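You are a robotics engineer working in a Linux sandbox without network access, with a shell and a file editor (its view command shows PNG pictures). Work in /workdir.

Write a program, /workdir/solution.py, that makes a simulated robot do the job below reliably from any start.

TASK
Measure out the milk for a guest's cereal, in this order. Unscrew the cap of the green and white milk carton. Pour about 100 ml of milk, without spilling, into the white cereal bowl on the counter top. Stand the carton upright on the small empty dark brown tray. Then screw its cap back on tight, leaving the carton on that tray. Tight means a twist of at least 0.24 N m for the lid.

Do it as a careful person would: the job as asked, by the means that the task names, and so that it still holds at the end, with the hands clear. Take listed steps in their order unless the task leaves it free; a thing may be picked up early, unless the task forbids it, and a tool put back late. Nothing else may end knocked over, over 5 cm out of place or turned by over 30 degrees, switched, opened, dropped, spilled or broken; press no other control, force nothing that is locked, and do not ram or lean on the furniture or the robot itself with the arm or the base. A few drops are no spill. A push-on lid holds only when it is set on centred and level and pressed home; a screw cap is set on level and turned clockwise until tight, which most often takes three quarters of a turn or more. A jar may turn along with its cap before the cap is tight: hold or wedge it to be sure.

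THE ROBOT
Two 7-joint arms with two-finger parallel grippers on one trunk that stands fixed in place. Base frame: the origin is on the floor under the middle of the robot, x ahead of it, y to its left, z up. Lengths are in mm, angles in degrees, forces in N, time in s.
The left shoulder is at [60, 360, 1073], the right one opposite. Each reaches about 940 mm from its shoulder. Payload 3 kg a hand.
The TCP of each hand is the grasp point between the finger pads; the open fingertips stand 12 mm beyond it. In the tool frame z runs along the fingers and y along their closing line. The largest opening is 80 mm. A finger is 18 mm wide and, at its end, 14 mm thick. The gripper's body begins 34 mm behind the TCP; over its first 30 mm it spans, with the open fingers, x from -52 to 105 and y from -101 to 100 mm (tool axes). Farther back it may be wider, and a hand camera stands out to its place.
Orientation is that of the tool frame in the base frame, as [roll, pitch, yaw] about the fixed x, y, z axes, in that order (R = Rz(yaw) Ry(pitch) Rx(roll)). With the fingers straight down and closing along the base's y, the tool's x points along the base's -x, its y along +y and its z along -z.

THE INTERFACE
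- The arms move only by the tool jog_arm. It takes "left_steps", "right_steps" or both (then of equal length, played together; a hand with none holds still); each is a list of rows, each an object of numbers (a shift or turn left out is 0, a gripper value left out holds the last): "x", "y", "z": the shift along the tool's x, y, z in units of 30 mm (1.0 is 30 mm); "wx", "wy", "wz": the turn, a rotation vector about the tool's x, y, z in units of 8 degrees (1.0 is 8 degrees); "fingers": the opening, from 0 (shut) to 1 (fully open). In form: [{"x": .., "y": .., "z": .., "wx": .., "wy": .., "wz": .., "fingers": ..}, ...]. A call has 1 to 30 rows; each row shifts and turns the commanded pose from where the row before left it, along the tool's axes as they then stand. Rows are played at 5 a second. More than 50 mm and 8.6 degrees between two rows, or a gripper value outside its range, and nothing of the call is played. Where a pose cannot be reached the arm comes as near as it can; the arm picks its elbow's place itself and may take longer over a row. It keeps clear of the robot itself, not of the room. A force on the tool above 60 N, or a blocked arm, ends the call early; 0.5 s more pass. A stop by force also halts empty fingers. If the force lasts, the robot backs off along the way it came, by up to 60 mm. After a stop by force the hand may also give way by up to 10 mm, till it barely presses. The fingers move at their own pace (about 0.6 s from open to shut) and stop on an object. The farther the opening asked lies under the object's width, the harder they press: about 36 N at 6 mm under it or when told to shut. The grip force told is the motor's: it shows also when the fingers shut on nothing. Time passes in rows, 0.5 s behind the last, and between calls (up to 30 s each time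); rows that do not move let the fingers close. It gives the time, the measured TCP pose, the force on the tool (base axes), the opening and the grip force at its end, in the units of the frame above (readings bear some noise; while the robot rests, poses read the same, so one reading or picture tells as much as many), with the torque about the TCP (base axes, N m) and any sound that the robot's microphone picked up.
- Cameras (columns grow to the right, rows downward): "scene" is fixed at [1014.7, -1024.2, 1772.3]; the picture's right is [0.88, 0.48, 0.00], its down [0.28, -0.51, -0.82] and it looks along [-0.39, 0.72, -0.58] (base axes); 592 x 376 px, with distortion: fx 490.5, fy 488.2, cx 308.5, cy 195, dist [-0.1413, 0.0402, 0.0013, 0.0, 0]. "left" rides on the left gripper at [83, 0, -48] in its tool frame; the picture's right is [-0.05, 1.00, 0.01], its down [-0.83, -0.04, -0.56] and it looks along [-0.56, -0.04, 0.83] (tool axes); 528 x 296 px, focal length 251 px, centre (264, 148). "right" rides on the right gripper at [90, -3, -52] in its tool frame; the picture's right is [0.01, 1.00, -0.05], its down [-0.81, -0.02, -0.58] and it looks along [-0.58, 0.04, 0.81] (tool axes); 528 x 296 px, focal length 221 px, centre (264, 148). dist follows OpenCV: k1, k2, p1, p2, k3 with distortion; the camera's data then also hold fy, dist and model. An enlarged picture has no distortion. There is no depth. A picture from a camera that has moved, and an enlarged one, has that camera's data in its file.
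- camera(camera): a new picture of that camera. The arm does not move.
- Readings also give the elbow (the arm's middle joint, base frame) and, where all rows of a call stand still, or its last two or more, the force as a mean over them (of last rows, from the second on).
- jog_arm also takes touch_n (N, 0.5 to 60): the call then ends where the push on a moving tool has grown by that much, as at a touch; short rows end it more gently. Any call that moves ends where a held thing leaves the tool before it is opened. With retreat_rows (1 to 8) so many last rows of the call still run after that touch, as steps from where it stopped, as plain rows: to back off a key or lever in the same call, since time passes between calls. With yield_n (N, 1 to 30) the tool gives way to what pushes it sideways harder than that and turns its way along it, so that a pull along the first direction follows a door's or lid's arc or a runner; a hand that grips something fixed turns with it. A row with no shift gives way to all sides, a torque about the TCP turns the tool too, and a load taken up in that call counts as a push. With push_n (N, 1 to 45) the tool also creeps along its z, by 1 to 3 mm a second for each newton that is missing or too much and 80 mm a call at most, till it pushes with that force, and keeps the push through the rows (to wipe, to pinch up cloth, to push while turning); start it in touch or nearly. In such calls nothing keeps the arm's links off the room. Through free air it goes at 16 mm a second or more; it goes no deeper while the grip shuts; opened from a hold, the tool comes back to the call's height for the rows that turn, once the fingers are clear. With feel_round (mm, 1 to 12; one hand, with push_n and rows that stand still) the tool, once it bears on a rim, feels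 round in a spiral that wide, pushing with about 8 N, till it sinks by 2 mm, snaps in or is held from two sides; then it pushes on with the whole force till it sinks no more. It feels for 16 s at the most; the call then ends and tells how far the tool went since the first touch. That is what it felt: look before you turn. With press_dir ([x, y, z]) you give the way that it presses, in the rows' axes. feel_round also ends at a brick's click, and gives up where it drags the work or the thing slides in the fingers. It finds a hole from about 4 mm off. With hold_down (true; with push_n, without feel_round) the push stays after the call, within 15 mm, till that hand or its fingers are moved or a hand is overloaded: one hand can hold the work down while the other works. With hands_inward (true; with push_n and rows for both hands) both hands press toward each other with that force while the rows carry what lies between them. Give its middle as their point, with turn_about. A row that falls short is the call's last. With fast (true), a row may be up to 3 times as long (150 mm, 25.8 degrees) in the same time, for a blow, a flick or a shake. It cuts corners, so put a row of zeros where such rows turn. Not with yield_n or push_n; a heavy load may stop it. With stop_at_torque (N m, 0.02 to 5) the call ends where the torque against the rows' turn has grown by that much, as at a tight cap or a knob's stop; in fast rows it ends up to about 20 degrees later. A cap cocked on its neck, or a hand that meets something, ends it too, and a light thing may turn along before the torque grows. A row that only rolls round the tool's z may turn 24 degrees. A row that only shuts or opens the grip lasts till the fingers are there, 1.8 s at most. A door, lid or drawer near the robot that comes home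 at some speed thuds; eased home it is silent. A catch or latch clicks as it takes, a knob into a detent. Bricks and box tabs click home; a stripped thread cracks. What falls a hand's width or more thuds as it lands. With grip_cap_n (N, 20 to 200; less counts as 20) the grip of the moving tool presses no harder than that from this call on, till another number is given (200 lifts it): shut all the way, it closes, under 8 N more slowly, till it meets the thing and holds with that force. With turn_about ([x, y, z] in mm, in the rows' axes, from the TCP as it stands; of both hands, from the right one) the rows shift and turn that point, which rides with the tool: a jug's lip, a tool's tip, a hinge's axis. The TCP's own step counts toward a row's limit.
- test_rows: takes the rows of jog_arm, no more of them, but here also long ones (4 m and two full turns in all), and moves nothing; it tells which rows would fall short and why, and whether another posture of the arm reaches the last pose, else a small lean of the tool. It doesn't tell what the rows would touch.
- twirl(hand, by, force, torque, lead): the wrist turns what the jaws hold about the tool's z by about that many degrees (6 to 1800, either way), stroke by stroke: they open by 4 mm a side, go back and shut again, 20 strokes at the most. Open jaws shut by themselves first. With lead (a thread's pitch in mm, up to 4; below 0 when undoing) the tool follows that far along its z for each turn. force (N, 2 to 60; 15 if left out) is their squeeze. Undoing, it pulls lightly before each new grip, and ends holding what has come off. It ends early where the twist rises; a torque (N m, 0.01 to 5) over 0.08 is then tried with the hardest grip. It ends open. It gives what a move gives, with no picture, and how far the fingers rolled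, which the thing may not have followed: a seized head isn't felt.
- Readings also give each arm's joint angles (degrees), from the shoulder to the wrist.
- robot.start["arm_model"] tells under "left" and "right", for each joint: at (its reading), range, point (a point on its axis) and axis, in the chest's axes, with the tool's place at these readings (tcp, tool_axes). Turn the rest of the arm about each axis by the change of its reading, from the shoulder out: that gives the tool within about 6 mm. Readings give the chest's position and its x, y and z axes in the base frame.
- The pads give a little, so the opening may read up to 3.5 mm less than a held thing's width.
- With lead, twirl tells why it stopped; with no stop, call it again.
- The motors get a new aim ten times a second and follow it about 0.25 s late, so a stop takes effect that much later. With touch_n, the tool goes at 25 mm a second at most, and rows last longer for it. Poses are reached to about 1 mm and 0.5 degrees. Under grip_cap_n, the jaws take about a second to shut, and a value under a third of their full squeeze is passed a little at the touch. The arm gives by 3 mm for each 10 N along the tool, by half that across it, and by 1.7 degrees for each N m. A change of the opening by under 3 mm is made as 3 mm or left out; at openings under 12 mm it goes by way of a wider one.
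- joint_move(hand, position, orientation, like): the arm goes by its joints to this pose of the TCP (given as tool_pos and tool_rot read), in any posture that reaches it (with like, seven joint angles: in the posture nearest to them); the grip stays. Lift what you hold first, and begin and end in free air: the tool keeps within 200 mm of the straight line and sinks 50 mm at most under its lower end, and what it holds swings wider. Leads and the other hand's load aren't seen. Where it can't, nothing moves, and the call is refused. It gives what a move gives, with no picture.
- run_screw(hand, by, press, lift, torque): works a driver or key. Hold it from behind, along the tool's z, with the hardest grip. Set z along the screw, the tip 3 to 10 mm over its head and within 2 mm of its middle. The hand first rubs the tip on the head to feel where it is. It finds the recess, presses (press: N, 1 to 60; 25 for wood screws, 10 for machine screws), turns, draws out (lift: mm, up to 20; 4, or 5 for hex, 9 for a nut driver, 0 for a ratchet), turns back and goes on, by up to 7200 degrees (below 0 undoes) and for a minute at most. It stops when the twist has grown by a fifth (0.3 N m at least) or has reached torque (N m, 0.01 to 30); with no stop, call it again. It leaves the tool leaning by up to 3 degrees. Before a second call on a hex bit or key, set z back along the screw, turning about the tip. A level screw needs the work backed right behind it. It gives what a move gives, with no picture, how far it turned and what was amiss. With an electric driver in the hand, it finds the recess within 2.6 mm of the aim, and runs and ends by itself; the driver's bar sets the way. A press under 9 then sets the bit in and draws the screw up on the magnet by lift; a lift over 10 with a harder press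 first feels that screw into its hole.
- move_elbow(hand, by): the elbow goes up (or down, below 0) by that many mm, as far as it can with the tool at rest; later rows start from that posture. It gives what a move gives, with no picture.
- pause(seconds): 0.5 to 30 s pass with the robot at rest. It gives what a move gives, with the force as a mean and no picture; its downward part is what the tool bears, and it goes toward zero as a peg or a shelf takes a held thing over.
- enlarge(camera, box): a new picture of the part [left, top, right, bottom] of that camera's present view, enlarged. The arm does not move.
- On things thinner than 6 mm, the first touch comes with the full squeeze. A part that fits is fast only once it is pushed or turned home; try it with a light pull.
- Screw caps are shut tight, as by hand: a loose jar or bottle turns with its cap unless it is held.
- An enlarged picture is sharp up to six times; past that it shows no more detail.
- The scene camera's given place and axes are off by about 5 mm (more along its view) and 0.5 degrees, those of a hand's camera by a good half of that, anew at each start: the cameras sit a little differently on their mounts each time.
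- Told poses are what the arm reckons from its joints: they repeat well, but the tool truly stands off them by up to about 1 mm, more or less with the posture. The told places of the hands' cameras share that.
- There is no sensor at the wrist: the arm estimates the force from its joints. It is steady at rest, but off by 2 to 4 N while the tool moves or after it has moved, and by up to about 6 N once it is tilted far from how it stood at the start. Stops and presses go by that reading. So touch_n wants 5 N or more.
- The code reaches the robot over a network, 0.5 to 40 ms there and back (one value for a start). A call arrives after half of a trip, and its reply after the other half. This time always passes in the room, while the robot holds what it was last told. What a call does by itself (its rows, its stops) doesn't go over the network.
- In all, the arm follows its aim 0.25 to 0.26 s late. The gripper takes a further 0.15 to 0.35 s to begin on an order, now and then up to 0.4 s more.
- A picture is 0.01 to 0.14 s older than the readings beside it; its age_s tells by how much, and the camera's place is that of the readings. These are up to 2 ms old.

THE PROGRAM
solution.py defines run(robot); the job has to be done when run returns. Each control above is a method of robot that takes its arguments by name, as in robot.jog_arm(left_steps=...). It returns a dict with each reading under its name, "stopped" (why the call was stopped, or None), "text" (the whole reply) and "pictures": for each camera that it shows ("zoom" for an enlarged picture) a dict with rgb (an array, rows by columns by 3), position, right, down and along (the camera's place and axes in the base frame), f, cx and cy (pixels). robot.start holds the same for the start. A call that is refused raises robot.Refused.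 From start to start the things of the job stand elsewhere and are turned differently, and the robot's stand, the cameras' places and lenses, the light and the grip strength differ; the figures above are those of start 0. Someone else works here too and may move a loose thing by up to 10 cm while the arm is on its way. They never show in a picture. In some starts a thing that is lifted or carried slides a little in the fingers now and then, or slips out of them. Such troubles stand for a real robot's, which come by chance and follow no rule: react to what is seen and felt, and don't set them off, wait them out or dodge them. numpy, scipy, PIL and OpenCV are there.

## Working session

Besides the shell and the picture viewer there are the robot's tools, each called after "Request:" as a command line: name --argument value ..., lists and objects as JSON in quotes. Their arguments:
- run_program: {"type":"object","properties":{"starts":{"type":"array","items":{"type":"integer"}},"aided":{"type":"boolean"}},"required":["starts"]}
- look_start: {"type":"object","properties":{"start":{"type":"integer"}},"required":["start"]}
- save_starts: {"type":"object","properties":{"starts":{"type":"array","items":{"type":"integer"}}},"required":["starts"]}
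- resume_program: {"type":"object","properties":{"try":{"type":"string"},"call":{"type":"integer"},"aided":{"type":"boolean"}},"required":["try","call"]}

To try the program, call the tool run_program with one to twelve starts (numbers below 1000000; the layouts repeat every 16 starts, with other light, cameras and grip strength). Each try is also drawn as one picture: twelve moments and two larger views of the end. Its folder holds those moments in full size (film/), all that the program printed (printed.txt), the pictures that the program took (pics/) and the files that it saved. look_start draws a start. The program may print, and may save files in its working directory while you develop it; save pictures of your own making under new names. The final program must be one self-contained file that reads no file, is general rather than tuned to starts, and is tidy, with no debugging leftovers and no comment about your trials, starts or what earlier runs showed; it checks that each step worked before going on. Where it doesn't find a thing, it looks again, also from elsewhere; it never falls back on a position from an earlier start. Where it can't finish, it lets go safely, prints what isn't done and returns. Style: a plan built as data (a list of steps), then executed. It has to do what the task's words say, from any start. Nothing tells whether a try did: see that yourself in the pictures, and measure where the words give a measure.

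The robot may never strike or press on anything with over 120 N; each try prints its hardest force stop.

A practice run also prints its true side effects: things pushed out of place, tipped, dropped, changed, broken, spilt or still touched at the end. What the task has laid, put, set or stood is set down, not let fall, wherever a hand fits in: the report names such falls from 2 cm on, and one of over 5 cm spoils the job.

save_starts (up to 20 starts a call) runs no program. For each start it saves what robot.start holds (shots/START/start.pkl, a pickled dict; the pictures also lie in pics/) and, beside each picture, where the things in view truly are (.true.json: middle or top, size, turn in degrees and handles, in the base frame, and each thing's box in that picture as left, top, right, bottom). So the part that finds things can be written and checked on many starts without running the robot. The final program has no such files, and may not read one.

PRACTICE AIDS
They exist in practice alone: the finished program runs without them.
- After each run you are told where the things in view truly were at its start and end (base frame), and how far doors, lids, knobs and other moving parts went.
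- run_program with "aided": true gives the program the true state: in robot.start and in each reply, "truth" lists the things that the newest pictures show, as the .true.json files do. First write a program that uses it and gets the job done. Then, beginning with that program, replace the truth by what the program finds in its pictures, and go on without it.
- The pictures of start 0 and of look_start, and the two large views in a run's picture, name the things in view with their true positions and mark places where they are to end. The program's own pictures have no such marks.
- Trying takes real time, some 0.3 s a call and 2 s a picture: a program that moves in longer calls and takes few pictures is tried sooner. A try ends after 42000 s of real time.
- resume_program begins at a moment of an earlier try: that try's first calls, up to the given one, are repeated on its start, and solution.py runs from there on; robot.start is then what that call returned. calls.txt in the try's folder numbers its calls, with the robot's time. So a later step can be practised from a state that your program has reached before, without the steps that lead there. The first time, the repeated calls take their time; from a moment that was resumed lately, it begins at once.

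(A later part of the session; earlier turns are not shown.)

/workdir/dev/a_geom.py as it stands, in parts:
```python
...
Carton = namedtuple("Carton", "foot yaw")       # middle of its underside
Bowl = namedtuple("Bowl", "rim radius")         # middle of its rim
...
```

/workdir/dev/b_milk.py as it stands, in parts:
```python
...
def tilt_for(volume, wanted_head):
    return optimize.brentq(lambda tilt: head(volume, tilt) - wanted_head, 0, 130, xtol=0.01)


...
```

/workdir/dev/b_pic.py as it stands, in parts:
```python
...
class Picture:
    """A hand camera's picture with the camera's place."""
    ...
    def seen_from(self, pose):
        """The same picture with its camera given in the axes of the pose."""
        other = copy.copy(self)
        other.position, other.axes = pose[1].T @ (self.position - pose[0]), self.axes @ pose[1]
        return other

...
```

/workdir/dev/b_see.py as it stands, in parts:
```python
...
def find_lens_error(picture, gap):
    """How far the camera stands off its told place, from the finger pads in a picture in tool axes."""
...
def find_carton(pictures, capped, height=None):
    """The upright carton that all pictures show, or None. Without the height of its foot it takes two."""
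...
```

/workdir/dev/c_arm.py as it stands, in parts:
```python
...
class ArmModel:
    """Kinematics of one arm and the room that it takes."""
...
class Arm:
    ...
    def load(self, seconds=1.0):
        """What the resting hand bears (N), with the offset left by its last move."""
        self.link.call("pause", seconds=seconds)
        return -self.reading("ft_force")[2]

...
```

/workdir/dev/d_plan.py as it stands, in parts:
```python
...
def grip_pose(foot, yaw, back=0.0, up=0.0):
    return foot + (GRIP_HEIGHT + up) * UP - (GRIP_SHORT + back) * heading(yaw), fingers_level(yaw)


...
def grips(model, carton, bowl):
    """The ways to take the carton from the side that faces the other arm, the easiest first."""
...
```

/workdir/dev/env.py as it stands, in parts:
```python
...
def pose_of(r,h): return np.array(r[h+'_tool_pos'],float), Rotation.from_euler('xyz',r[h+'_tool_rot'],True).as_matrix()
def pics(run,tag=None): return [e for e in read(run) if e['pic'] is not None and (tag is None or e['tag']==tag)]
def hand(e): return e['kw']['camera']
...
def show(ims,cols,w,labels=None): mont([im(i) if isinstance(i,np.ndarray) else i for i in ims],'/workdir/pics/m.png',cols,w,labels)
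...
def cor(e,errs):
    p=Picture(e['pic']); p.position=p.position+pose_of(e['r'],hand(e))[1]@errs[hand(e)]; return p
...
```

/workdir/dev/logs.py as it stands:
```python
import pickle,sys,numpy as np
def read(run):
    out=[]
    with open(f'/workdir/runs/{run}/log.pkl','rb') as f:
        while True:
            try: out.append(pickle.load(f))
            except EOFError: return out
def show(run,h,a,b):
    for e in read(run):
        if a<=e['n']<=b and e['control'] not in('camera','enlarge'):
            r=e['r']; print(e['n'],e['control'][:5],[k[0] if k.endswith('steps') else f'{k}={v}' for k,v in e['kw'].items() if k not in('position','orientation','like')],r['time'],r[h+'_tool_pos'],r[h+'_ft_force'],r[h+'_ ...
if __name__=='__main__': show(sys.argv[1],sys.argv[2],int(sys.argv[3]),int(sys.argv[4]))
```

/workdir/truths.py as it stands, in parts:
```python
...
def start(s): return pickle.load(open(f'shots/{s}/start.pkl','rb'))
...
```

View /workdir/runs/008_start7/film.png

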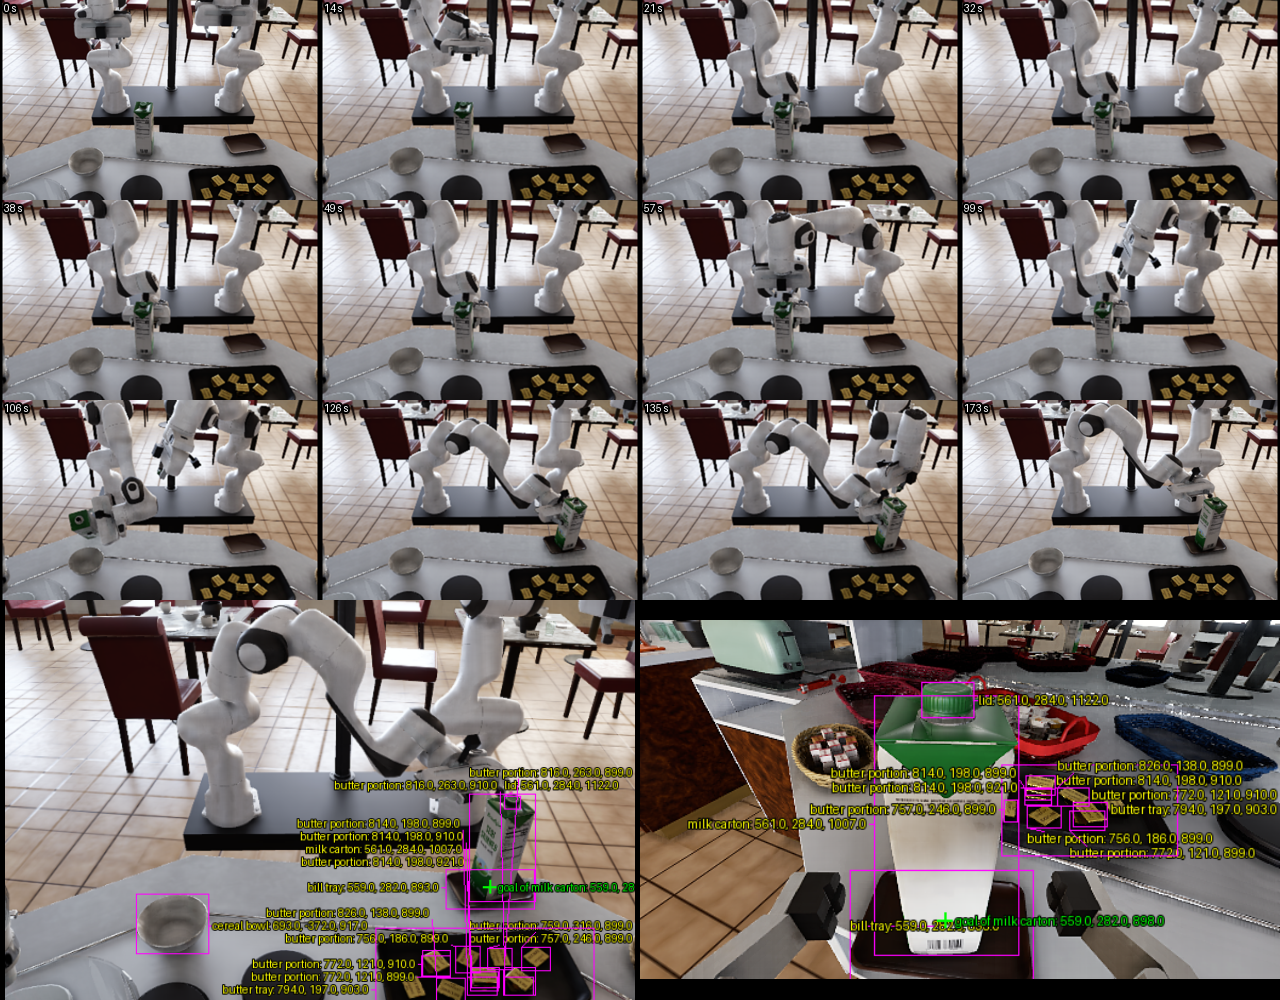

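```bash
cd /workdir; ls runs/004_start0 runs/004_start0/pics | head -80; cat dev/e3.py; cat runs/004_start0/printed.txt | cut -c1-200 | head -70; cd dev; python3 logs.py 008_start9 right 20 41 | cut -c1-150; cat > /tmp/a.py <<'E'
exec(open('/workdir/dev/env.py').read())
for v in (400,500,550,600,650,700,750,800,850,880): print(v, round(tilt_for(v,0),1), round(tilt_for(v,9),1), round(tilt_for(v-100,0),1))
for e in read('008_start7'):
    if e['control'] in('camera','enlarge'): print(e['text'][:600]); break
import json,glob
for s in (9,0,3):
  for f in glob.glob(f'/workdir/shots/{s}/pics/*scene.true.json'):
    for t in json.load(open(f)):
        if t['name'] in('milk carton','lid'): print(s,t)
E
python3 /tmp/a.py
```

```text
runs/004_start0:
a.pkl
b.pkl
calls.txt
end.pkl
film
film.png
pics
printed.txt
s.pkl
solution.py
sz.pkl
z48.pkl
z50.pkl
z52.pkl
z54.pkl
z56.pkl
z58.pkl
z60.pkl
z62.pkl
z64.pkl
z66.pkl
z68.pkl
z70.pkl
z72.pkl
z74.pkl
z76.pkl
z78.pkl
z80.pkl
z82.pkl
z84.pkl
z86.pkl
z88.pkl
z90.pkl
z92.pkl

runs/004_start0/pics:
045_zoom.json
045_zoom.png
048_left.json
048_left.png
062_left.json
062_left.png
063_scene.json
063_scene.png
066_zoom.json
066_zoom.png
069_zoom.json
069_zoom.png
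073_zoom.json
073_zoom.png
076_zoom.json
076_zoom.png
080_zoom.json
080_zoom.png
083_zoom.json
083_zoom.png
086_zoom.json
086_zoom.png
090_zoom.json
090_zoom.png
093_zoom.json
093_zoom.png
097_zoom.json
097_zoom.png
100_zoom.json
100_zoom.png
103_zoom.json
103_zoom.png
107_zoom.json
107_zoom.png
110_zoom.json
110_zoom.png
113_zoom.json
113_zoom.png
117_zoom.json
117_zoom.png
120_zoom.json
120_zoom.png
123_zoom.json
def run(robot):
    g = Rig(robot)
    bowl = np.array([772, -278, 915.])
    P, R = g.pose('left')
    g.line('left', [540, 50, 1260], tool_down(-40))
    p = g.cam('left', 'a')
    g.call('pause', show='right', seconds=1)
    P, R = g.pose('right'); R0 = tool_level(-30)
    g.line('right', P + [0,0,40], R0, step=10)
    g.call('pause', show='right', seconds=1)
    g.line('right', P + [0,0,30], R0, step=3)
    g.call('pause', show='right', seconds=1)
    g.line('right', P + [0,0,40], R0, step=3)
    g.call('pause', show='right', seconds=1)
    psi = -45; d = heading(psi + 90); R0 = tool_level(psi); neck = np.array([128, 0, 5.])
    def pose(t):
        R = turn(heading(psi), -t) @ R0
        xy = bowl - 15*d - 128*max(math.sin(math.radians(t)), 0.85)*d - 5*heading(psi) - 20*d*max(0, 1 - t/50)
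        return np.array([xy[0], xy[1], 1018.]), R
    g.line('right', pose(0)[0] + [0,0,10], R0, step=20)
    g.line('left', *look_pose(g, 'left', p, np.array([660, -20, 1260.]), bowl + [0,0,40]))
    g.play('right', g.rows('right', [pose(t) for t in range(3, 46, 3)]))
    p = g.cam('left', 'b'); ps = g.cam('scene', 's')
    for t in range(48, 93, 2):
        g.play('right', g.rows('right', [pose(t)]))
        r = g.call('pause', seconds=1)
        print('      ', r['right_ft_force'], r['right_wrist_torque'], [l for l in r['text'].split('\n') if 'sound' in l or 'hear' in l])
        g.zoom('left', p, bowl + [0,0,50], 120, f'z{t}')
    g.zoom('scene', ps, bowl + [0,0,50], 150, 'sz')
    g.play('right', g.rows('right', [pose(t) for t in range(90, -1, -6)]))
    g.call('pause', show='right', seconds=1)
    g.zoom('left', p, bowl, 80, 'end')
1 jog_arm l t 68.4 [540.4, 49.0, 1259.7] [-179.9, -0.4, 139.9] F [0.8, 0.3, -0.3] T [0.12, 0.01, -0.09] gap 26.3 35.7 q [30, 4, 4, 86, 0, 91, -7]  
3 pause r t 69.9 [576.7, -142.8, 988.9] [12.0, -89.9, 138.0] F [2.2, 3.0, 0.7] T [0.02, 0.19, -0.15] gap 65.9 35.8 q [65, 16, -23, 135, -103, 76, -28]  
4 jog_arm r t 71.5 [576.7, -143.0, 1028.8] [-79.5, -90.0, -130.5] F [1.8, 3.0, -7.8] T [0.04, 0.12, -0.12] gap 65.9 36.2 q [65, 10, -24, 136, -103, 76, -33]  
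5 pause r t 73.0 [576.7, -142.9, 1028.6] [-98.9, -90.0, -111.0] F [1.6, 2.8, -8.0] T [0.02, 0.13, -0.11] gap 65.9 36.0 q [65, 10, -24, 136, -103, 76, -33]  
6 jog_arm r t 74.5 [577.0, -142.5, 1019.7] [89.4, -90.0, 60.7] F [1.9, 4.0, -6.7] T [0.05, 0.11, -0.01] gap 65.9 35.9 q [64, 12, -23, 136, -103, 76, -32]  
7 pause r t 76.0 [577.0, -142.4, 1019.7] [-99.7, -90.0, -110.3] F [2.0, 3.8, -6.6] T [0.05, 0.13, 0.0] gap 65.9 36.2 q [64, 12, -23, 136, -103, 76, -32]  
8 jog_arm r t 77.4 [576.6, -142.7, 1028.5] [77.2, -90.0, 72.9] F [3.1, 2.8, -8.3] T [-0.03, 0.14, -0.07] gap 65.9 36.1 q [64, 10, -23, 136, -103, 76, -32]  
9 pause r t 78.9 [576.6, -142.8, 1028.4] [-99.3, -90.0, -110.6] F [2.8, 2.7, -8.4] T [-0.03, 0.13, -0.09] gap 65.9 35.9 q [64, 10, -23, 136, -103, 76, -32]  
10 jog_arm r t 82.0 [666.2, -376.4, 1028.4] [126.3, -89.8, 8.6] F [3.0, 4.3, -7.2] T [-0.04, 0.23, -0.16] gap 65.9 35.8 q [49, 15, -37, 131, -113, 65, -29]  
11 jog_arm l t 84.2 [661.4, -62.0, 1233.8] [179.8, 6.7, 122.2] F [0.1, -0.7, 0.5] T [0.15, -0.07, 0.07] gap 26.3 35.8 q [33, 47, 6, 24, -2, 103, -22]  ['left hand out of reach, approached as far as th
12 jog_arm r t 87.8 [679.8, -363.3, 1018.2] [89.8, -45.2, 45.3] F [1.6, 0.4, -6.3] T [0.09, 0.17, 0.16] gap 65.9 36.0 q [50, 19, -38, 128, -111, 64, -73]  
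15 jog_arm r t 88.6 [679.6, -362.3, 1018.2] [90.2, -41.9, 44.5] F [2.6, 1.2, -6.8] T [0.14, 0.07, 0.1] gap 65.9 35.8 q [50, 19, -38, 128, -110, 64, -77]  
       [2.7, 1.3, -6.9] [0.14, 0.07, 0.11] []
18 jog_arm r t 91.1 [681.2, -362.2, 1018.1] [90.0, -39.9, 45.2] F [3.6, 2.4, -5.6] T [0.22, 0.31, -0.19] gap 65.9 36.6 q [50, 19, -38, 128, -111, 63, -78]  
       [3.1, 2.7, -5.4] [0.25, 0.36, -0.14] []
21 jog_arm r t 93.4 [681.2, -362.1, 1017.8] [90.2, -38.1, 45.1] F [2.3, 2.1, -5.9] T [0.13, 0.35, -0.03] gap 65.9 35.9 q [50, 19, -38, 128, -110, 63, -80]  
       [2.3, 2.0, -5.9] [0.14, 0.35, -0.02] []
24 jog_arm r t 95.8 [681.1, -361.3, 1018.5] [89.7, -36.1, 44.8] F [2.9, 2.2, -6.1] T [0.27, 0.16, -0.02] gap 66.2 35.9 q [50, 20, -38, 128, -110, 64, -82]  
       [2.9, 2.0, -5.8] [0.24, 0.2, 0.02] []
27 jog_arm r t 98.1 [680.3, -362.3, 1017.8] [90.0, -34.2, 45.2] F [2.2, 2.3, -6.2] T [0.2, 0.23, -0.06] gap 66.2 36.7 q [50, 19, -38, 128, -111, 63, -84]  
       [2.2, 2.3, -6.3] [0.2, 0.22, -0.07] []
30 jog_arm r t 100.4 [681.5, -361.9, 1018.7] [90.2, -31.7, 45.1] F [1.7, 2.1, -6.6] T [0.16, 0.13, 0.01] gap 66.2 36.2 q [50, 19, -38, 128, -110, 63, -87]  
       [1.7, 2.1, -6.6] [0.16, 0.15, -0.01] []
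33 jog_arm r t 102.7 [679.4, -363.4, 1017.1] [89.6, -30.2, 44.9] F [1.8, 2.3, -6.4] T [0.19, 0.13, -0.1] gap 66.2 36.1 q [50, 20, -38, 128, -110, 64, -88]  
       [1.9, 2.2, -6.5] [0.19, 0.14, -0.1] []
36 jog_arm r t 105.0 [677.5, -364.4, 1018.1] [90.0, -27.7, 45.2] F [2.0, 1.9, -6.1] T [0.27, 0.22, -0.08] gap 66.2 35.9 q [51, 19, -38, 129, -111, 63, -90]  
       [2.0, 1.7, -6.2] [0.26, 0.2, -0.07] []
39 jog_arm r t 107.3 [676.8, -366.4, 1018.1] [90.3, -26.1, 44.7] F [1.8, 2.7, -6.1] T [0.16, 0.22, -0.02] gap 66.2 35.9 q [51, 19, -39, 129, -111, 63, -92]  
       [1.6, 2.8, -6.1] [0.15, 0.22, -0.03] []
42 jog_arm r t 109.7 [674.9, -367.8, 1018.1] [89.9, -24.1, 44.9] F [2.2, 2.9, -5.8] T [0.39, 0.32, -0.11] gap 66.2 35.7 q [51, 19, -39, 129, -111, 64, -94]  
       [2.1, 2.9, -5.7] [0.38, 0.31, -0.09] []
45 jog_arm r t 112.0 [674.0, -368.3, 1017.9] [89.8, -22.0, 45.3] F [2.8, 3.2, -6.8] T [0.22, 0.05, -0.1] gap 66.2 36.0 q [51, 18, -39, 130, -112, 64, -96]  
       [2.7, 3.5, -6.8] [0.25, 0.1, -0.14] []
48 jog_arm r t 114.3 [672.2, -370.8, 1018.4] [90.0, -20.0, 45.2] F [2.6, 3.1, -6.7] T [0.23, 0.21, -0.16] gap 66.2 36.1 q [51, 18, -39, 130, -112, 64, -98]  
       [2.8, 3.2, -6.7] [0.24, 0.19, -0.17] []
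51 jog_arm r t 116.6 [672.4, -370.9, 1018.2] [90.2, -18.1, 44.6] F [2.8, 2.8, -6.7] T [0.19, 0.11, -0.13] gap 66.2 35.7 q [51, 18, -39, 130, -111, 64, -100]  
       [3.0, 2.8, -6.7] [0.19, 0.13, -0.14] []
54 jog_arm r t 118.9 [670.4, -372.5, 1017.5] [90.2, -16.0, 45.2] F [2.8, 4.1, -7.0] T [0.21, 0.2, -0.25] gap 66.2 36.2 q [51, 18, -39, 130, -112, 63, -101]  
       [2.8, 4.2, -6.9] [0.21, 0.2, -0.27] []
57 jog_arm r t 121.2 [670.5, -372.8, 1017.6] [89.7, -13.5, 45.3] F [3.0, 3.6, -6.7] T [0.21, 0.12, -0.24] gap 66.2 36.2 q [51, 18, -40, 130, -112, 64, -104]  
       [3.0, 3.4, -6.8] [0.2, 0.14, -0.25] []
60 jog_arm r t 123.6 [669.1, -373.5, 1018.3] [90.2, -12.2, 44.7] F [2.7, 4.5, -6.6] T [0.19, 0.21, -0.35] gap 66.2 35.7 q [51, 18, -40, 130, -112, 64, -106]  
       [2.7, 4.5, -6.6] [0.21, 0.21, -0.34] []
63 jog_arm r t 125.9 [669.0, -373.7, 1017.8] [89.9, -10.0, 45.2] F [3.3, 4.6, -6.8] T [0.12, 0.27, -0.2] gap 66.2 36.3 q [51, 18, -40, 131, -112, 64, -107]  
       [3.2, 4.5, -6.7] [0.12, 0.27, -0.2] []
66 jog_arm r t 128.2 [667.5, -374.8, 1018.3] [90.1, -8.1, 44.7] F [3.4, 4.5, -6.9] T [0.1, 0.31, -0.29] gap 66.2 36.1 q [51, 17, -40, 131, -112, 64, -109]  
       [3.5, 4.5, -6.7] [0.09, 0.31, -0.29] []
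69 jog_arm r t 130.5 [667.5, -375.1, 1017.8] [89.8, -5.8, 45.2] F [3.4, 4.5, -6.0] T [0.09, 0.38, -0.33] gap 66.2 35.8 q [52, 17, -40, 131, -112, 64, -111]  
       [3.4, 4.5, -5.6] [0.09, 0.38, -0.34] []
72 jog_arm r t 132.8 [668.2, -375.2, 1018.1] [90.2, -3.9, 45.1] F [3.4, 4.5, -5.2] T [0.11, 0.28, -0.33] gap 66.2 36.5 q [52, 17, -40, 131, -112, 63, -113]  
       [3.4, 4.8, -4.8] [0.1, 0.27, -0.34] []
75 jog_arm r t 135.1 [668.2, -375.6, 1017.9] [90.0, -1.8, 44.7] F [3.1, 4.0, -5.8] T [0.0, 0.28, -0.17] gap 66.2 35.5 q [52, 18, -40, 131, -112, 64, -116]  
       [2.6, 3.8, -5.2] [0.02, 0.26, -0.1] []
78 jog_arm r t 137.4 [667.4, -374.9, 1018.1] [90.0, -0.2, 45.1] F [3.1, 3.9, -4.7] T [0.09, 0.17, -0.19] gap 66.2 36.2 q [52, 17, -40, 131, -112, 64, -117]  
       [3.0, 3.9, -4.3] [0.09, 0.17, -0.18] []
81 jog_arm r t 139.8 [667.2, -375.6, 1017.5] [89.9, 2.4, 45.1] F [2.8, 3.1, -4.1] T [0.04, 0.3, -0.18] gap 65.9 35.6 q [52, 18, -40, 131, -112, 64, -119]  
       [2.8, 3.0, -3.7] [0.04, 0.28, -0.19] []
85 jog_arm r t 145.1 [667.2, -376.4, 1018.5] [40.2, -89.9, 94.8] F [2.0, 4.5, -3.3] T [0.07, 0.32, -0.26] gap 65.9 35.7 q [48, 16, -36, 131, -113, 65, -28]  
86 pause r t 146.6 [667.1, -376.0, 1018.7] [2.3, -90.0, 132.7] F [1.5, 4.1, -3.4] T [0.0, 0.3, -0.22] gap 65.9 35.6 q [48, 16, -36, 131, -113, 65, -28]  
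20 jog_a ['r', 'grip_cap_n=20.0'] 22.8 [710.2, -86.9, 1001.9] [-0.4, 1.1, 0.5] 66.1 17.2 
21 jog_a ['r'] 23.5 [710.2, -87.0, 1005.7] [1.0, 0.8, -7.8] 66.1 17.1 
22 pause ['seconds=0.5'] 24.5 [710.5, -87.2, 1006.2] [0.9, 0.3, -7.9] 66.1 17.1 
23 pause ['seconds=1.0'] 26.0 [710.5, -87.2, 1006.2] [0.9, 0.4, -8.0] 66.1 17.2 
24 jog_a ['r'] 27.6 [710.7, -87.1, 1007.1] [0.7, 0.6, 1.1] 80.1 0.1 
25 pause ['seconds=1.0'] 29.1 [710.6, -87.2, 1006.8] [0.9, 0.5, 1.1] 80.1 0.1 
26 jog_a ['r'] 29.9 [710.1, -86.4, 1003.2] [1.1, 0.8, 1.8] 80.1 0.1 
27 jog_a ['r', 'grip_cap_n=20.0'] 31.8 [710.3, -86.7, 1003.4] [1.4, 0.8, 1.9] 66.1 17.8 
28 jog_a ['r'] 32.5 [709.7, -86.6, 1007.3] [2.3, 1.7, -7.8] 66.1 17.6 
29 pause ['seconds=0.5'] 33.5 [710.2, -86.6, 1007.9] [2.2, 1.6, -8.2] 66.1 16.6 
30 pause ['seconds=1.0'] 35.0 [710.2, -86.6, 1007.9] [2.1, 1.6, -8.3] 66.1 16.9 
31 jog_a ['r'] 36.6 [710.5, -86.6, 1008.0] [1.9, 0.4, 1.3] 80.1 0.1 
32 pause ['seconds=1.0'] 38.1 [710.3, -86.7, 1007.5] [1.7, 0.4, 1.4] 80.1 0.1 
33 jog_a ['r'] 38.9 [710.2, -86.7, 1005.2] [0.4, 1.4, 1.4] 80.1 0.0 
34 jog_a ['r', 'grip_cap_n=20.0'] 40.8 [710.1, -86.5, 1005.1] [1.0, 0.9, 1.4] 66.1 16.9 
35 jog_a ['r'] 41.5 [709.8, -86.5, 1009.1] [1.1, 1.6, -6.9] 66.1 17.7 
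36 pause ['seconds=0.5'] 42.5 [710.2, -86.7, 1009.8] [1.1, 2.0, -6.9] 66.1 16.8 
37 pause ['seconds=1.0'] 44.0 [710.2, -86.7, 1009.8] [1.1, 1.9, -6.8] 66.1 17.4 
38 jog_a ['r'] 45.6 [710.2, -86.5, 1010.3] [1.1, 0.1, 0.8] 80.1 0.0 
39 pause ['seconds=1.0'] 47.1 [710.2, -86.6, 1010.0] [1.1, 0.0, 0.7] 80.1 0.0 
40 jog_a ['r'] 47.8 [710.4, -86.6, 1006.0] [1.8, 0.8, 1.1] 80.1 0.0 
41 jog_a ['r', 'grip_cap_n=20.0'] 49.8 [709.8, -86.0, 1005.9] [1.9, 1.3, 0.7] 66.1 17.6 
400 87.3 91.6 90.5
500 84.1 88.3 87.3
550 82.5 86.7 85.7
600 81.0 85.2 84.1
650 79.2 83.6 82.5
700 77.0 81.9 81.0
750 73.5 79.6 79.2
800 68.0 75.7 77.0
850 56.9 67.8 73.5
880 43.5 56.9 70.7
1.66 times; it has an f, cx and cy of its ownTraceback (most recent call last):
  File "/tmp/a.py", line 9, in <module>
    if t['name'] in('milk carton','lid'): print(s,t)
       ~^^^^^^^^
TypeError: string indices must be integers, not 'str'
```

```bash
cd /workdir; cat > /tmp/a.py <<'E'
exec(open('/workdir/dev/env.py').read())
names=['z76','z78','z80','z82','z84','z86','z88','z90','end']
ims=[]
for n in names:
    d=pickle.load(open(f'runs/004_start0/{n}.pkl','rb'))
    ims.append(np.array(d['rgb'] if 'rgb' in d else d))
show(ims,3,528,names)
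import json,glob
for s in (9,0,3):
  for f in glob.glob(f'/workdir/shots/{s}/pics/*scene.true.json'):
    j=json.load(open(f))
    for t in (j['things'] if 'things' in j else list(j.values())[0]):
        if t['name'] in('milk carton','lid'): print(s,t)
E
python3 /tmp/a.py
```

```text
Traceback (most recent call last):
TypeError: '>=' not supported between instances of 'dict' and 'int'

During handling of the above exception, another exception occurred:

Traceback (most recent call last):
  File "/tmp/a.py", line 7, in <module>
    show(ims,3,528,names)
    ~~~~^^^^^^^^^^^^^^^^^
  File "<string>", line 18, in show
  File "<string>", line 12, in im
TypeError: '>=' not supported between instances of 'dict' and 'int'
```

View /workdir/pics/m.png

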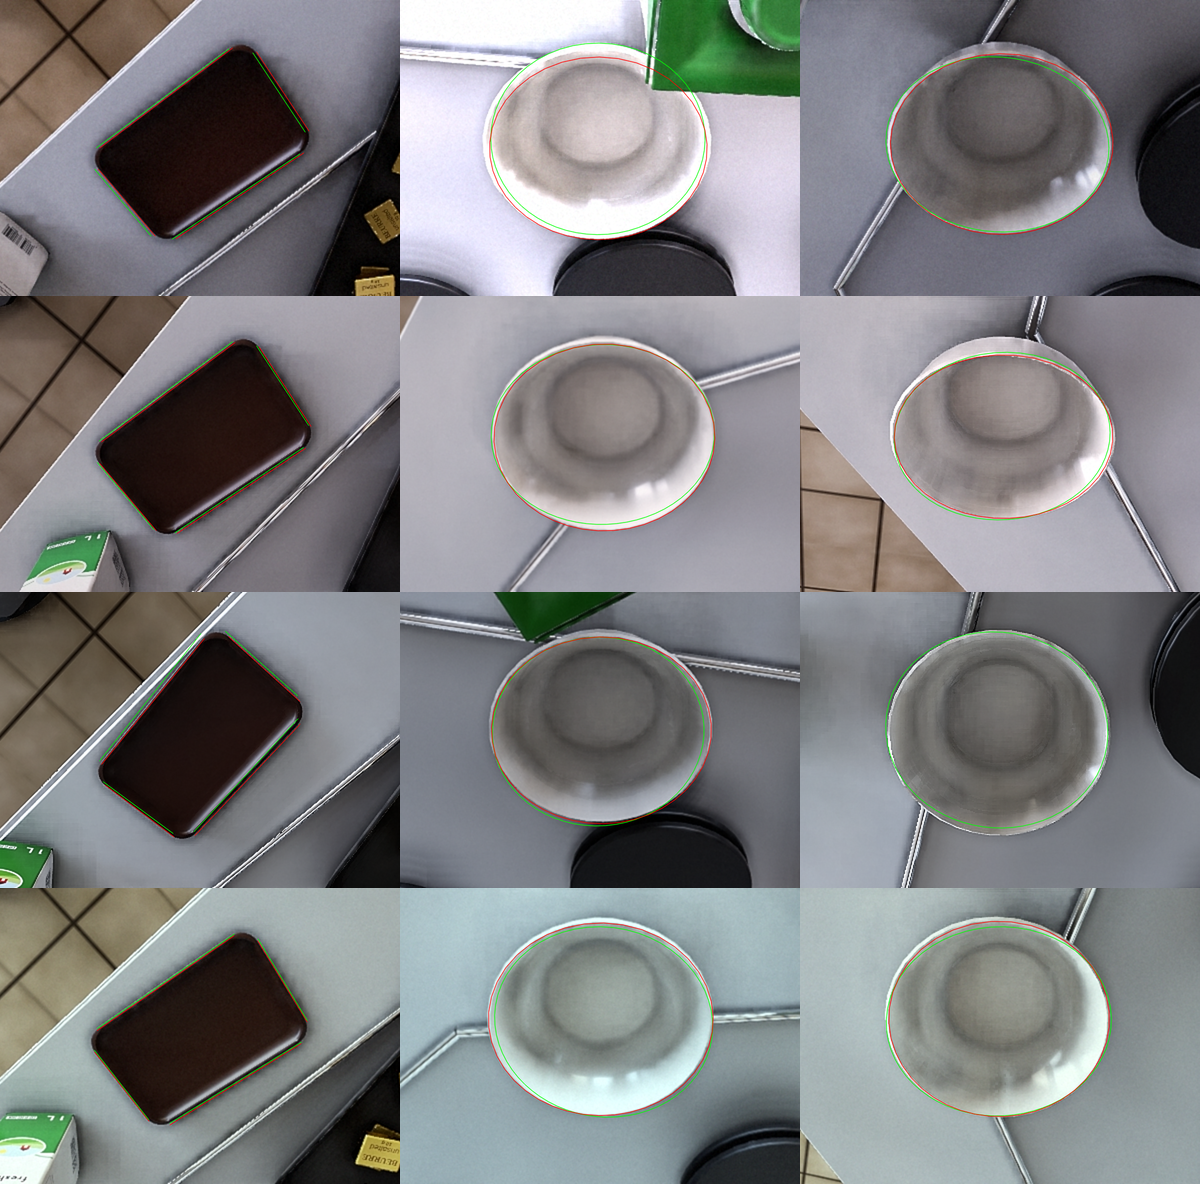

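```bash
cd /workdir; cat > /tmp/a.py <<'E'
exec(open('/workdir/dev/env.py').read())
names=['z76','z78','z80','z82','z84','z86','z88','z90','end']
ims=[]
for n in names:
    d=pickle.load(open(f'runs/004_start0/{n}.pkl','rb'))
    d=[v for v in d.values() if isinstance(v,dict) and 'rgb' in v][0]
    ims.append(np.array(d['rgb']))
for r in ('008_start4','008_start7','008_start13'):
    ims.append(np.array(pics(r,'_pm')[0]['pic']['rgb'])); names.append(r)
show(ims,3,500,names)
import json,glob
for s in (9,0,3):
  for f in glob.glob(f'/workdir/shots/{s}/pics/*scene.true.json'):
    j=json.load(open(f))
    for t in [v for v in j.values() if isinstance(v,list)][0]:
        if t['name'] in('milk carton','lid'): print(s,t)
E
python3 /tmp/a.py
```

```text
9 {'name': 'milk carton', 'centre': [727.0, -88.0, 994.0], 'size': [69.0, 69.0, 233.0], 'yaw': -93.0, 'tilt': 3, 'foot_top_z': [876.0, 1113.0], 'box': [253, 172, 279, 231]}
9 {'name': 'lid', 'centre': [721.0, -88.0, 1109.0], 'size': [27.0, 27.0, 11.0], 'yaw': -93.0, 'tilt': 3, 'foot_top_z': [1102.0, 1115.0], 'box': [262, 175, 269, 182]}
0 {'name': 'milk carton', 'centre': [582.0, -145.0, 1000.0], 'size': [69.0, 69.0, 233.0], 'yaw': -30.0, 'tilt': 0, 'foot_top_z': [884.0, 1117.0], 'box': [306, 172, 343, 261]}
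0 {'name': 'lid', 'centre': [582.0, -145.0, 1115.0], 'size': [27.0, 27.0, 11.0], 'yaw': -30.0, 'tilt': 0, 'foot_top_z': [1109.0, 1120.0], 'box': [318, 174, 330, 183]}
3 {'name': 'milk carton', 'centre': [610.0, 212.0, 1002.0], 'size': [69.0, 69.0, 233.0], 'yaw': -154.0, 'tilt': 0, 'foot_top_z': [885.0, 1118.0], 'box': [298, 171, 343, 270]}
3 {'name': 'lid', 'centre': [610.0, 212.0, 1116.0], 'size': [27.0, 27.0, 11.0], 'yaw': -154.0, 'tilt': 0, 'foot_top_z': [1111.0, 1122.0], 'box': [314, 175, 328, 187]}
```

View /workdir/pics/m.png

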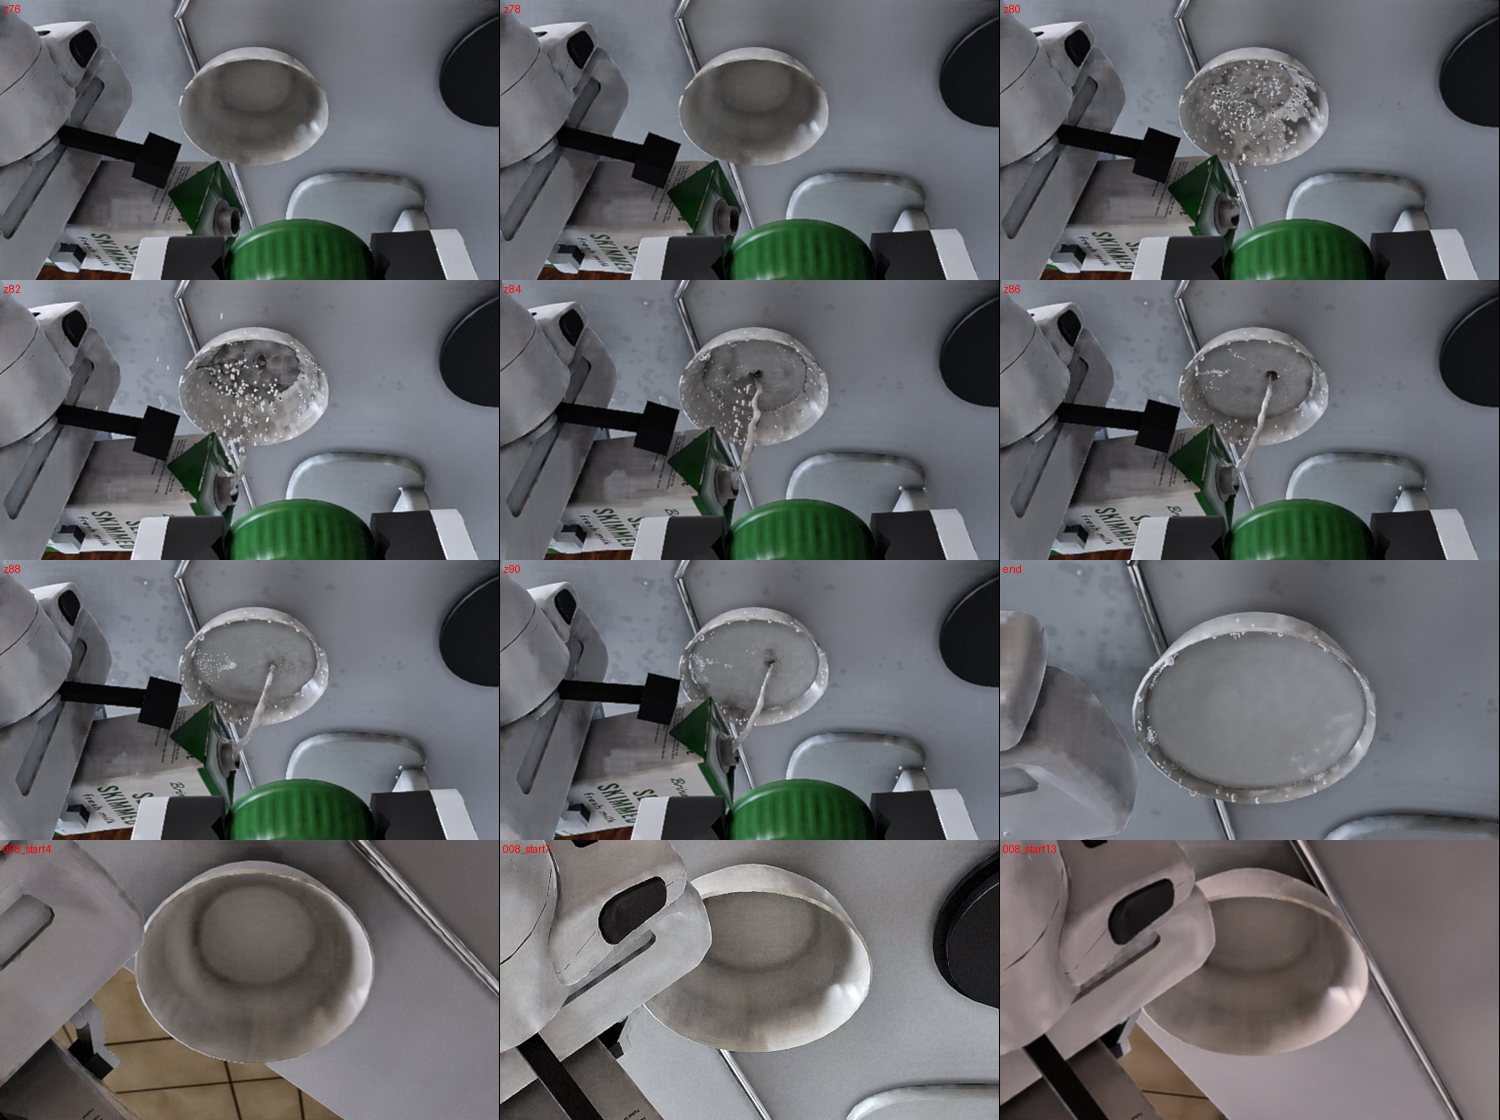

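```bash
cd /workdir; cat > /tmp/a.py <<'E'
exec(open('/workdir/dev/env.py').read())
P=pics('008_start3')
show([np.array(e['pic']['rgb']) for e in P[2:4]]+[np.array(e['pic']['rgb']) for e in pics('008_start10')[2:4]],2,600)
errs={hand(e):find_lens_error(Picture(e['pic']).seen_from(pose_of(e['r'],hand(e))),80) for e in P[:2]}
print(errs)
pp=[cor(e,errs) for e in P[2:4]]
print(find_carton(pp,True),find_carton.match,find_carton(pp[::-1],True),find_carton.match)
for e in read('008_start3'):
    if e['control']=='jog_arm': print(e['n'],e['r']['left_joint angles'],e['r']['right_joint angles'],[l for l in e['text'].split('\n') if not l.startswith(('left_','right_','chest','time'))])
for e in read('008_start10'):
    if e['control']=='jog_arm': print(e['n'],e['r']['left_tool_pos'],e['r']['left_joint angles'],e['r']['right_joint angles'])
for r in ('008_start4','008_start7','008_start9','008_start13'):
  L=read(r)
  for a,e in zip(L,L[1:]):
    if e['control']=='joint_move': print(r,a['r']['right_joint angles'],np.array(e['kw']['position']),np.array(e['kw']['like']),e['r']['right_joint angles'],e['r']['time']-a['r']['time'])
s=pickle.load(open('runs/008_start10/state_survey.pkl','rb')); st=pickle.load(open('shots/10/start.pkl','rb'))
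m=ArmModel(st,'right')
for g in grips(m,Carton(*s['carton']),Bowl(*s['bowl'])): print(g, grip_pose(s['carton'][0],g.yaw,85,278)[0])
print(m.low,m.high)
E
python3 /tmp/a.py; cat truths.py; cat dev/t_plan.py
```

```text
{'left': array([ 1.3,  0.7, -4.3]), 'right': array([-1.1, -0.9, -7.2])}
None 0.3541666666666667 None 0
1 [-6.0, -21.7, -3.4, 109.6, -1.2, 92.0, -9.2] [27.9, -5.2, 2.1, 75.3, -1.8, 115.4, 1.9] ["right joints allow a turn about the tool's z of: [110.0, -210.0]"]
2 [9.5, -5.9, 18.1, 75.9, 1.9, 114.9, 0.3] [27.9, -5.2, 2.2, 75.2, -1.9, 115.6, 2.1] ["left joints allow a turn about the tool's z of: [210.0, -120.0]"]
7 [1.3, -14.2, 6.0, 75.9, 0.5, 125.4, -5.7] [27.9, -5.2, 2.2, 75.2, -1.9, 115.6, 2.1] ["left joints allow a turn about the tool's z of: [210.0, -130.0]"]
8 [1.3, -14.0, 6.1, 75.8, 0.6, 125.4, -5.6] [41.5, 22.4, 11.3, 27.2, -8.1, 134.3, 8.5] ['right hand out of reach, approached as far as the arm can: row 5 (row 5: the arm is stretched; short by 28.0 mm and 2.0 degrees)', "right joints allow a turn about the tool's z of: [110.0, -220.0]"]
1 [463.6, 145.5, 1402.0] [14.0, -9.5, 12.5, 79.3, 0.5, 108.4, 8.7] [8.0, -16.1, 10.3, 96.9, 2.9, 99.0, 18.3]
2 [463.6, 145.4, 1401.6] [13.9, -9.6, 12.4, 79.5, 0.6, 108.3, 8.7] [12.7, -6.2, 14.3, 75.3, 0.2, 113.0, 5.5]
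10 [436.6, 236.3, 1456.7] [20.9, -28.4, -11.7, 97.2, 24.6, 93.7, -54.3] [12.6, -6.1, 14.3, 75.3, 0.4, 113.1, 5.7]
008_start4 [13.5, -5.9, 13.8, 75.6, 2.4, 112.5, 4.3] [ 487.6  -50.9 1272. ] [ 98.3 -16.1 -35.5 128.2 -97.8  95.2 -65.2] [92.9, -15.2, -31.0, 128.3, -97.1, 93.6, -65.1] 3.0
008_start7 [12.7, -5.4, 15.0, 74.3, 0.3, 116.8, 6.6] [ 487.4 -143.4 1286.1] [  32.4  -36.8    3.1  145.9 -109.4   43.5  -61.6] [30.6, -36.8, 4.5, 145.7, -108.9, 42.6, -61.6] 3.299999999999999
008_start9 [15.6, -9.1, 13.0, 79.0, -0.8, 108.7, 1.7] [ 624.1  -78.6 1280.7] [  83.5  -14.2  -46.   122.5 -120.2   51.   -60.9] [79.0, -13.0, -42.2, 122.3, -120.0, 49.9, -59.9] 3.5
008_start13 [13.6, -7.8, 12.4, 78.1, 2.2, 109.3, 9.6] [ 524.5  -47.5 1280.1] [ 46.   11.7  12.7  98.4 -82.4 116.5 -67.8] [43.1, 11.6, 15.9, 98.6, -82.8, 116.8, -67.8] 2.6999999999999993
Grip(ease=np.float64(17.32088707301464), yaw=np.float64(-96.62653172383332), posture=array([ 70.3,  55.7, -46. ,  41.8, -56. , 138.2, -93.3]), holding=array([ 74.7,  48.8, -37.5,  87.8, -35.4, 117. , -50.1])) [ 531.1  -29.8 1290.3]
Grip(ease=np.float64(16.25520368296389), yaw=np.float64(-96.62653172383332), posture=array([ 63.7,  52.3, -27.3,  40.5, -69.5, 143. , -90.9]), holding=array([ 60.3,  43.7, -18. ,  86.3, -43.9, 123.5, -43.1])) [ 531.1  -29.8 1290.3]
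Grip(ease=np.float64(15.120092757622), yaw=np.float64(-96.62653172383332), posture=array([ 55.8,  50.7,  -6.6,  39.7, -84.7, 148.3, -89.7]), holding=array([ 43.2,  42.6,   4.7,  84.8, -52.5, 131.1, -36.6])) [ 531.1  -29.8 1290.3]
Grip(ease=np.float64(14.075109639900775), yaw=np.float64(-6.6265317238333274), posture=array([ 43.6, -40.8,   5.4, 148.9, -99.5,  55.3, -67.6]), holding=array([  37.5,   -0.7,    5.8,  151.8, -126.4,   71.9,  -22.8])) [ 430.2 -109.7 1290.3]
Grip(ease=np.float64(13.441446508280315), yaw=np.float64(-6.6265317238333274), posture=array([  68.8,  -42. ,  -12.5,  149.7, -105.6,   70. ,  -70.6]), holding=array([  64.2,   -0.7,  -21. ,  151.9, -126.5,   72.1,  -23. ])) [ 430.2 -109.7 1290.3]
Grip(ease=np.float64(12.50325314223954), yaw=np.float64(-6.6265317238333274), posture=array([  92.2,  -48.6,  -28.3,  150.8, -112.8,   85.2,  -75.2]), holding=array([  92.8,   -1.1,  -49.5,  151.9, -126.7,   72.5,  -23.2])) [ 430.2 -109.7 1290.3]
[-164.  -99. -164.   27. -164.  -33. -209.] [164.  99. 164. 174. 164. 179. 119.]
import json,pickle,sys,glob
def truth(s):
    t={}
    for c in ['scene','left','right']:
        for th in json.load(open(f'shots/{s}/pics/000_{c}.true.json'))['things']:
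            t.setdefault(th['name'],th)
    return t
def start(s): return pickle.load(open(f'shots/{s}/start.pkl','rb'))
if __name__=='__main__':
  for s in sorted(int(p.split('/')[1]) for p in glob.glob('shots/*')):
    t=truth(s); d=start(s)
    f=lambda v:[int(x) for x in v]
    print(s,'L',f(d['left_tool_pos']),'R',f(d['right_tool_pos']),d['pictures']['left']['f'],d['pictures']['right']['f'])
    print('    ',' | '.join(f"{k[:4]} {f(t[k]['centre'])} {f(t[k]['size'])} {int(t[k]['yaw'])} z{int(t[k]['foot_top_z'][0])}" for k in ['milk carton','cereal bowl','bill tray'] if k in t))
import sys,os,time; sys.path.insert(0,'/workdir'); os.chdir('/workdir')
exec(''.join(open('dev/'+f).read() for f in ('a_geom.py','b_pic.py','b_see.py','b_milk.py','c_arm.py','d_plan.py')))
import truths
np.set_printoptions(precision=0,suppress=True,linewidth=200)
for s in range(16):
    t0=time.time(); d=truths.start(s); T=truths.truth(s)
    M={h:ArmModel(d,h) for h in ('left','right')}
    c=T['milk carton']; z=c['foot_top_z'][0]
    carton=Carton(at_height(c['centre'],z),c['yaw']); bowl=Bowl(at_height(T['cereal bowl']['centre'],z+56),67.5); tray=Tray(at_height(T['bill tray']['centre'],z+12),T['bill tray']['yaw'])
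    G=grips(M['right'],carton,bowl)
    print(s,'cap',cap_posture(M['left'],carton.foot) is not None,[(round(g.ease),round(g.yaw)) for g in G])
    seen=set()
    for g in G:
        if round(g.yaw) in seen: continue
        seen.add(round(g.yaw))
        P=pours(M['right'],g.holding,z,bowl)
        S=stands(M['right'],P[0].holding,z,bowl,tray,M['left']) if P else []
        print('    ',round(g.yaw),g.holding,[(round(p.ease),round(p.yaw),p.side) for p in P[:3]],[(round(p.ease),round(p.yaw)) for p in S[:2]],round(time.time()-t0,1))
```

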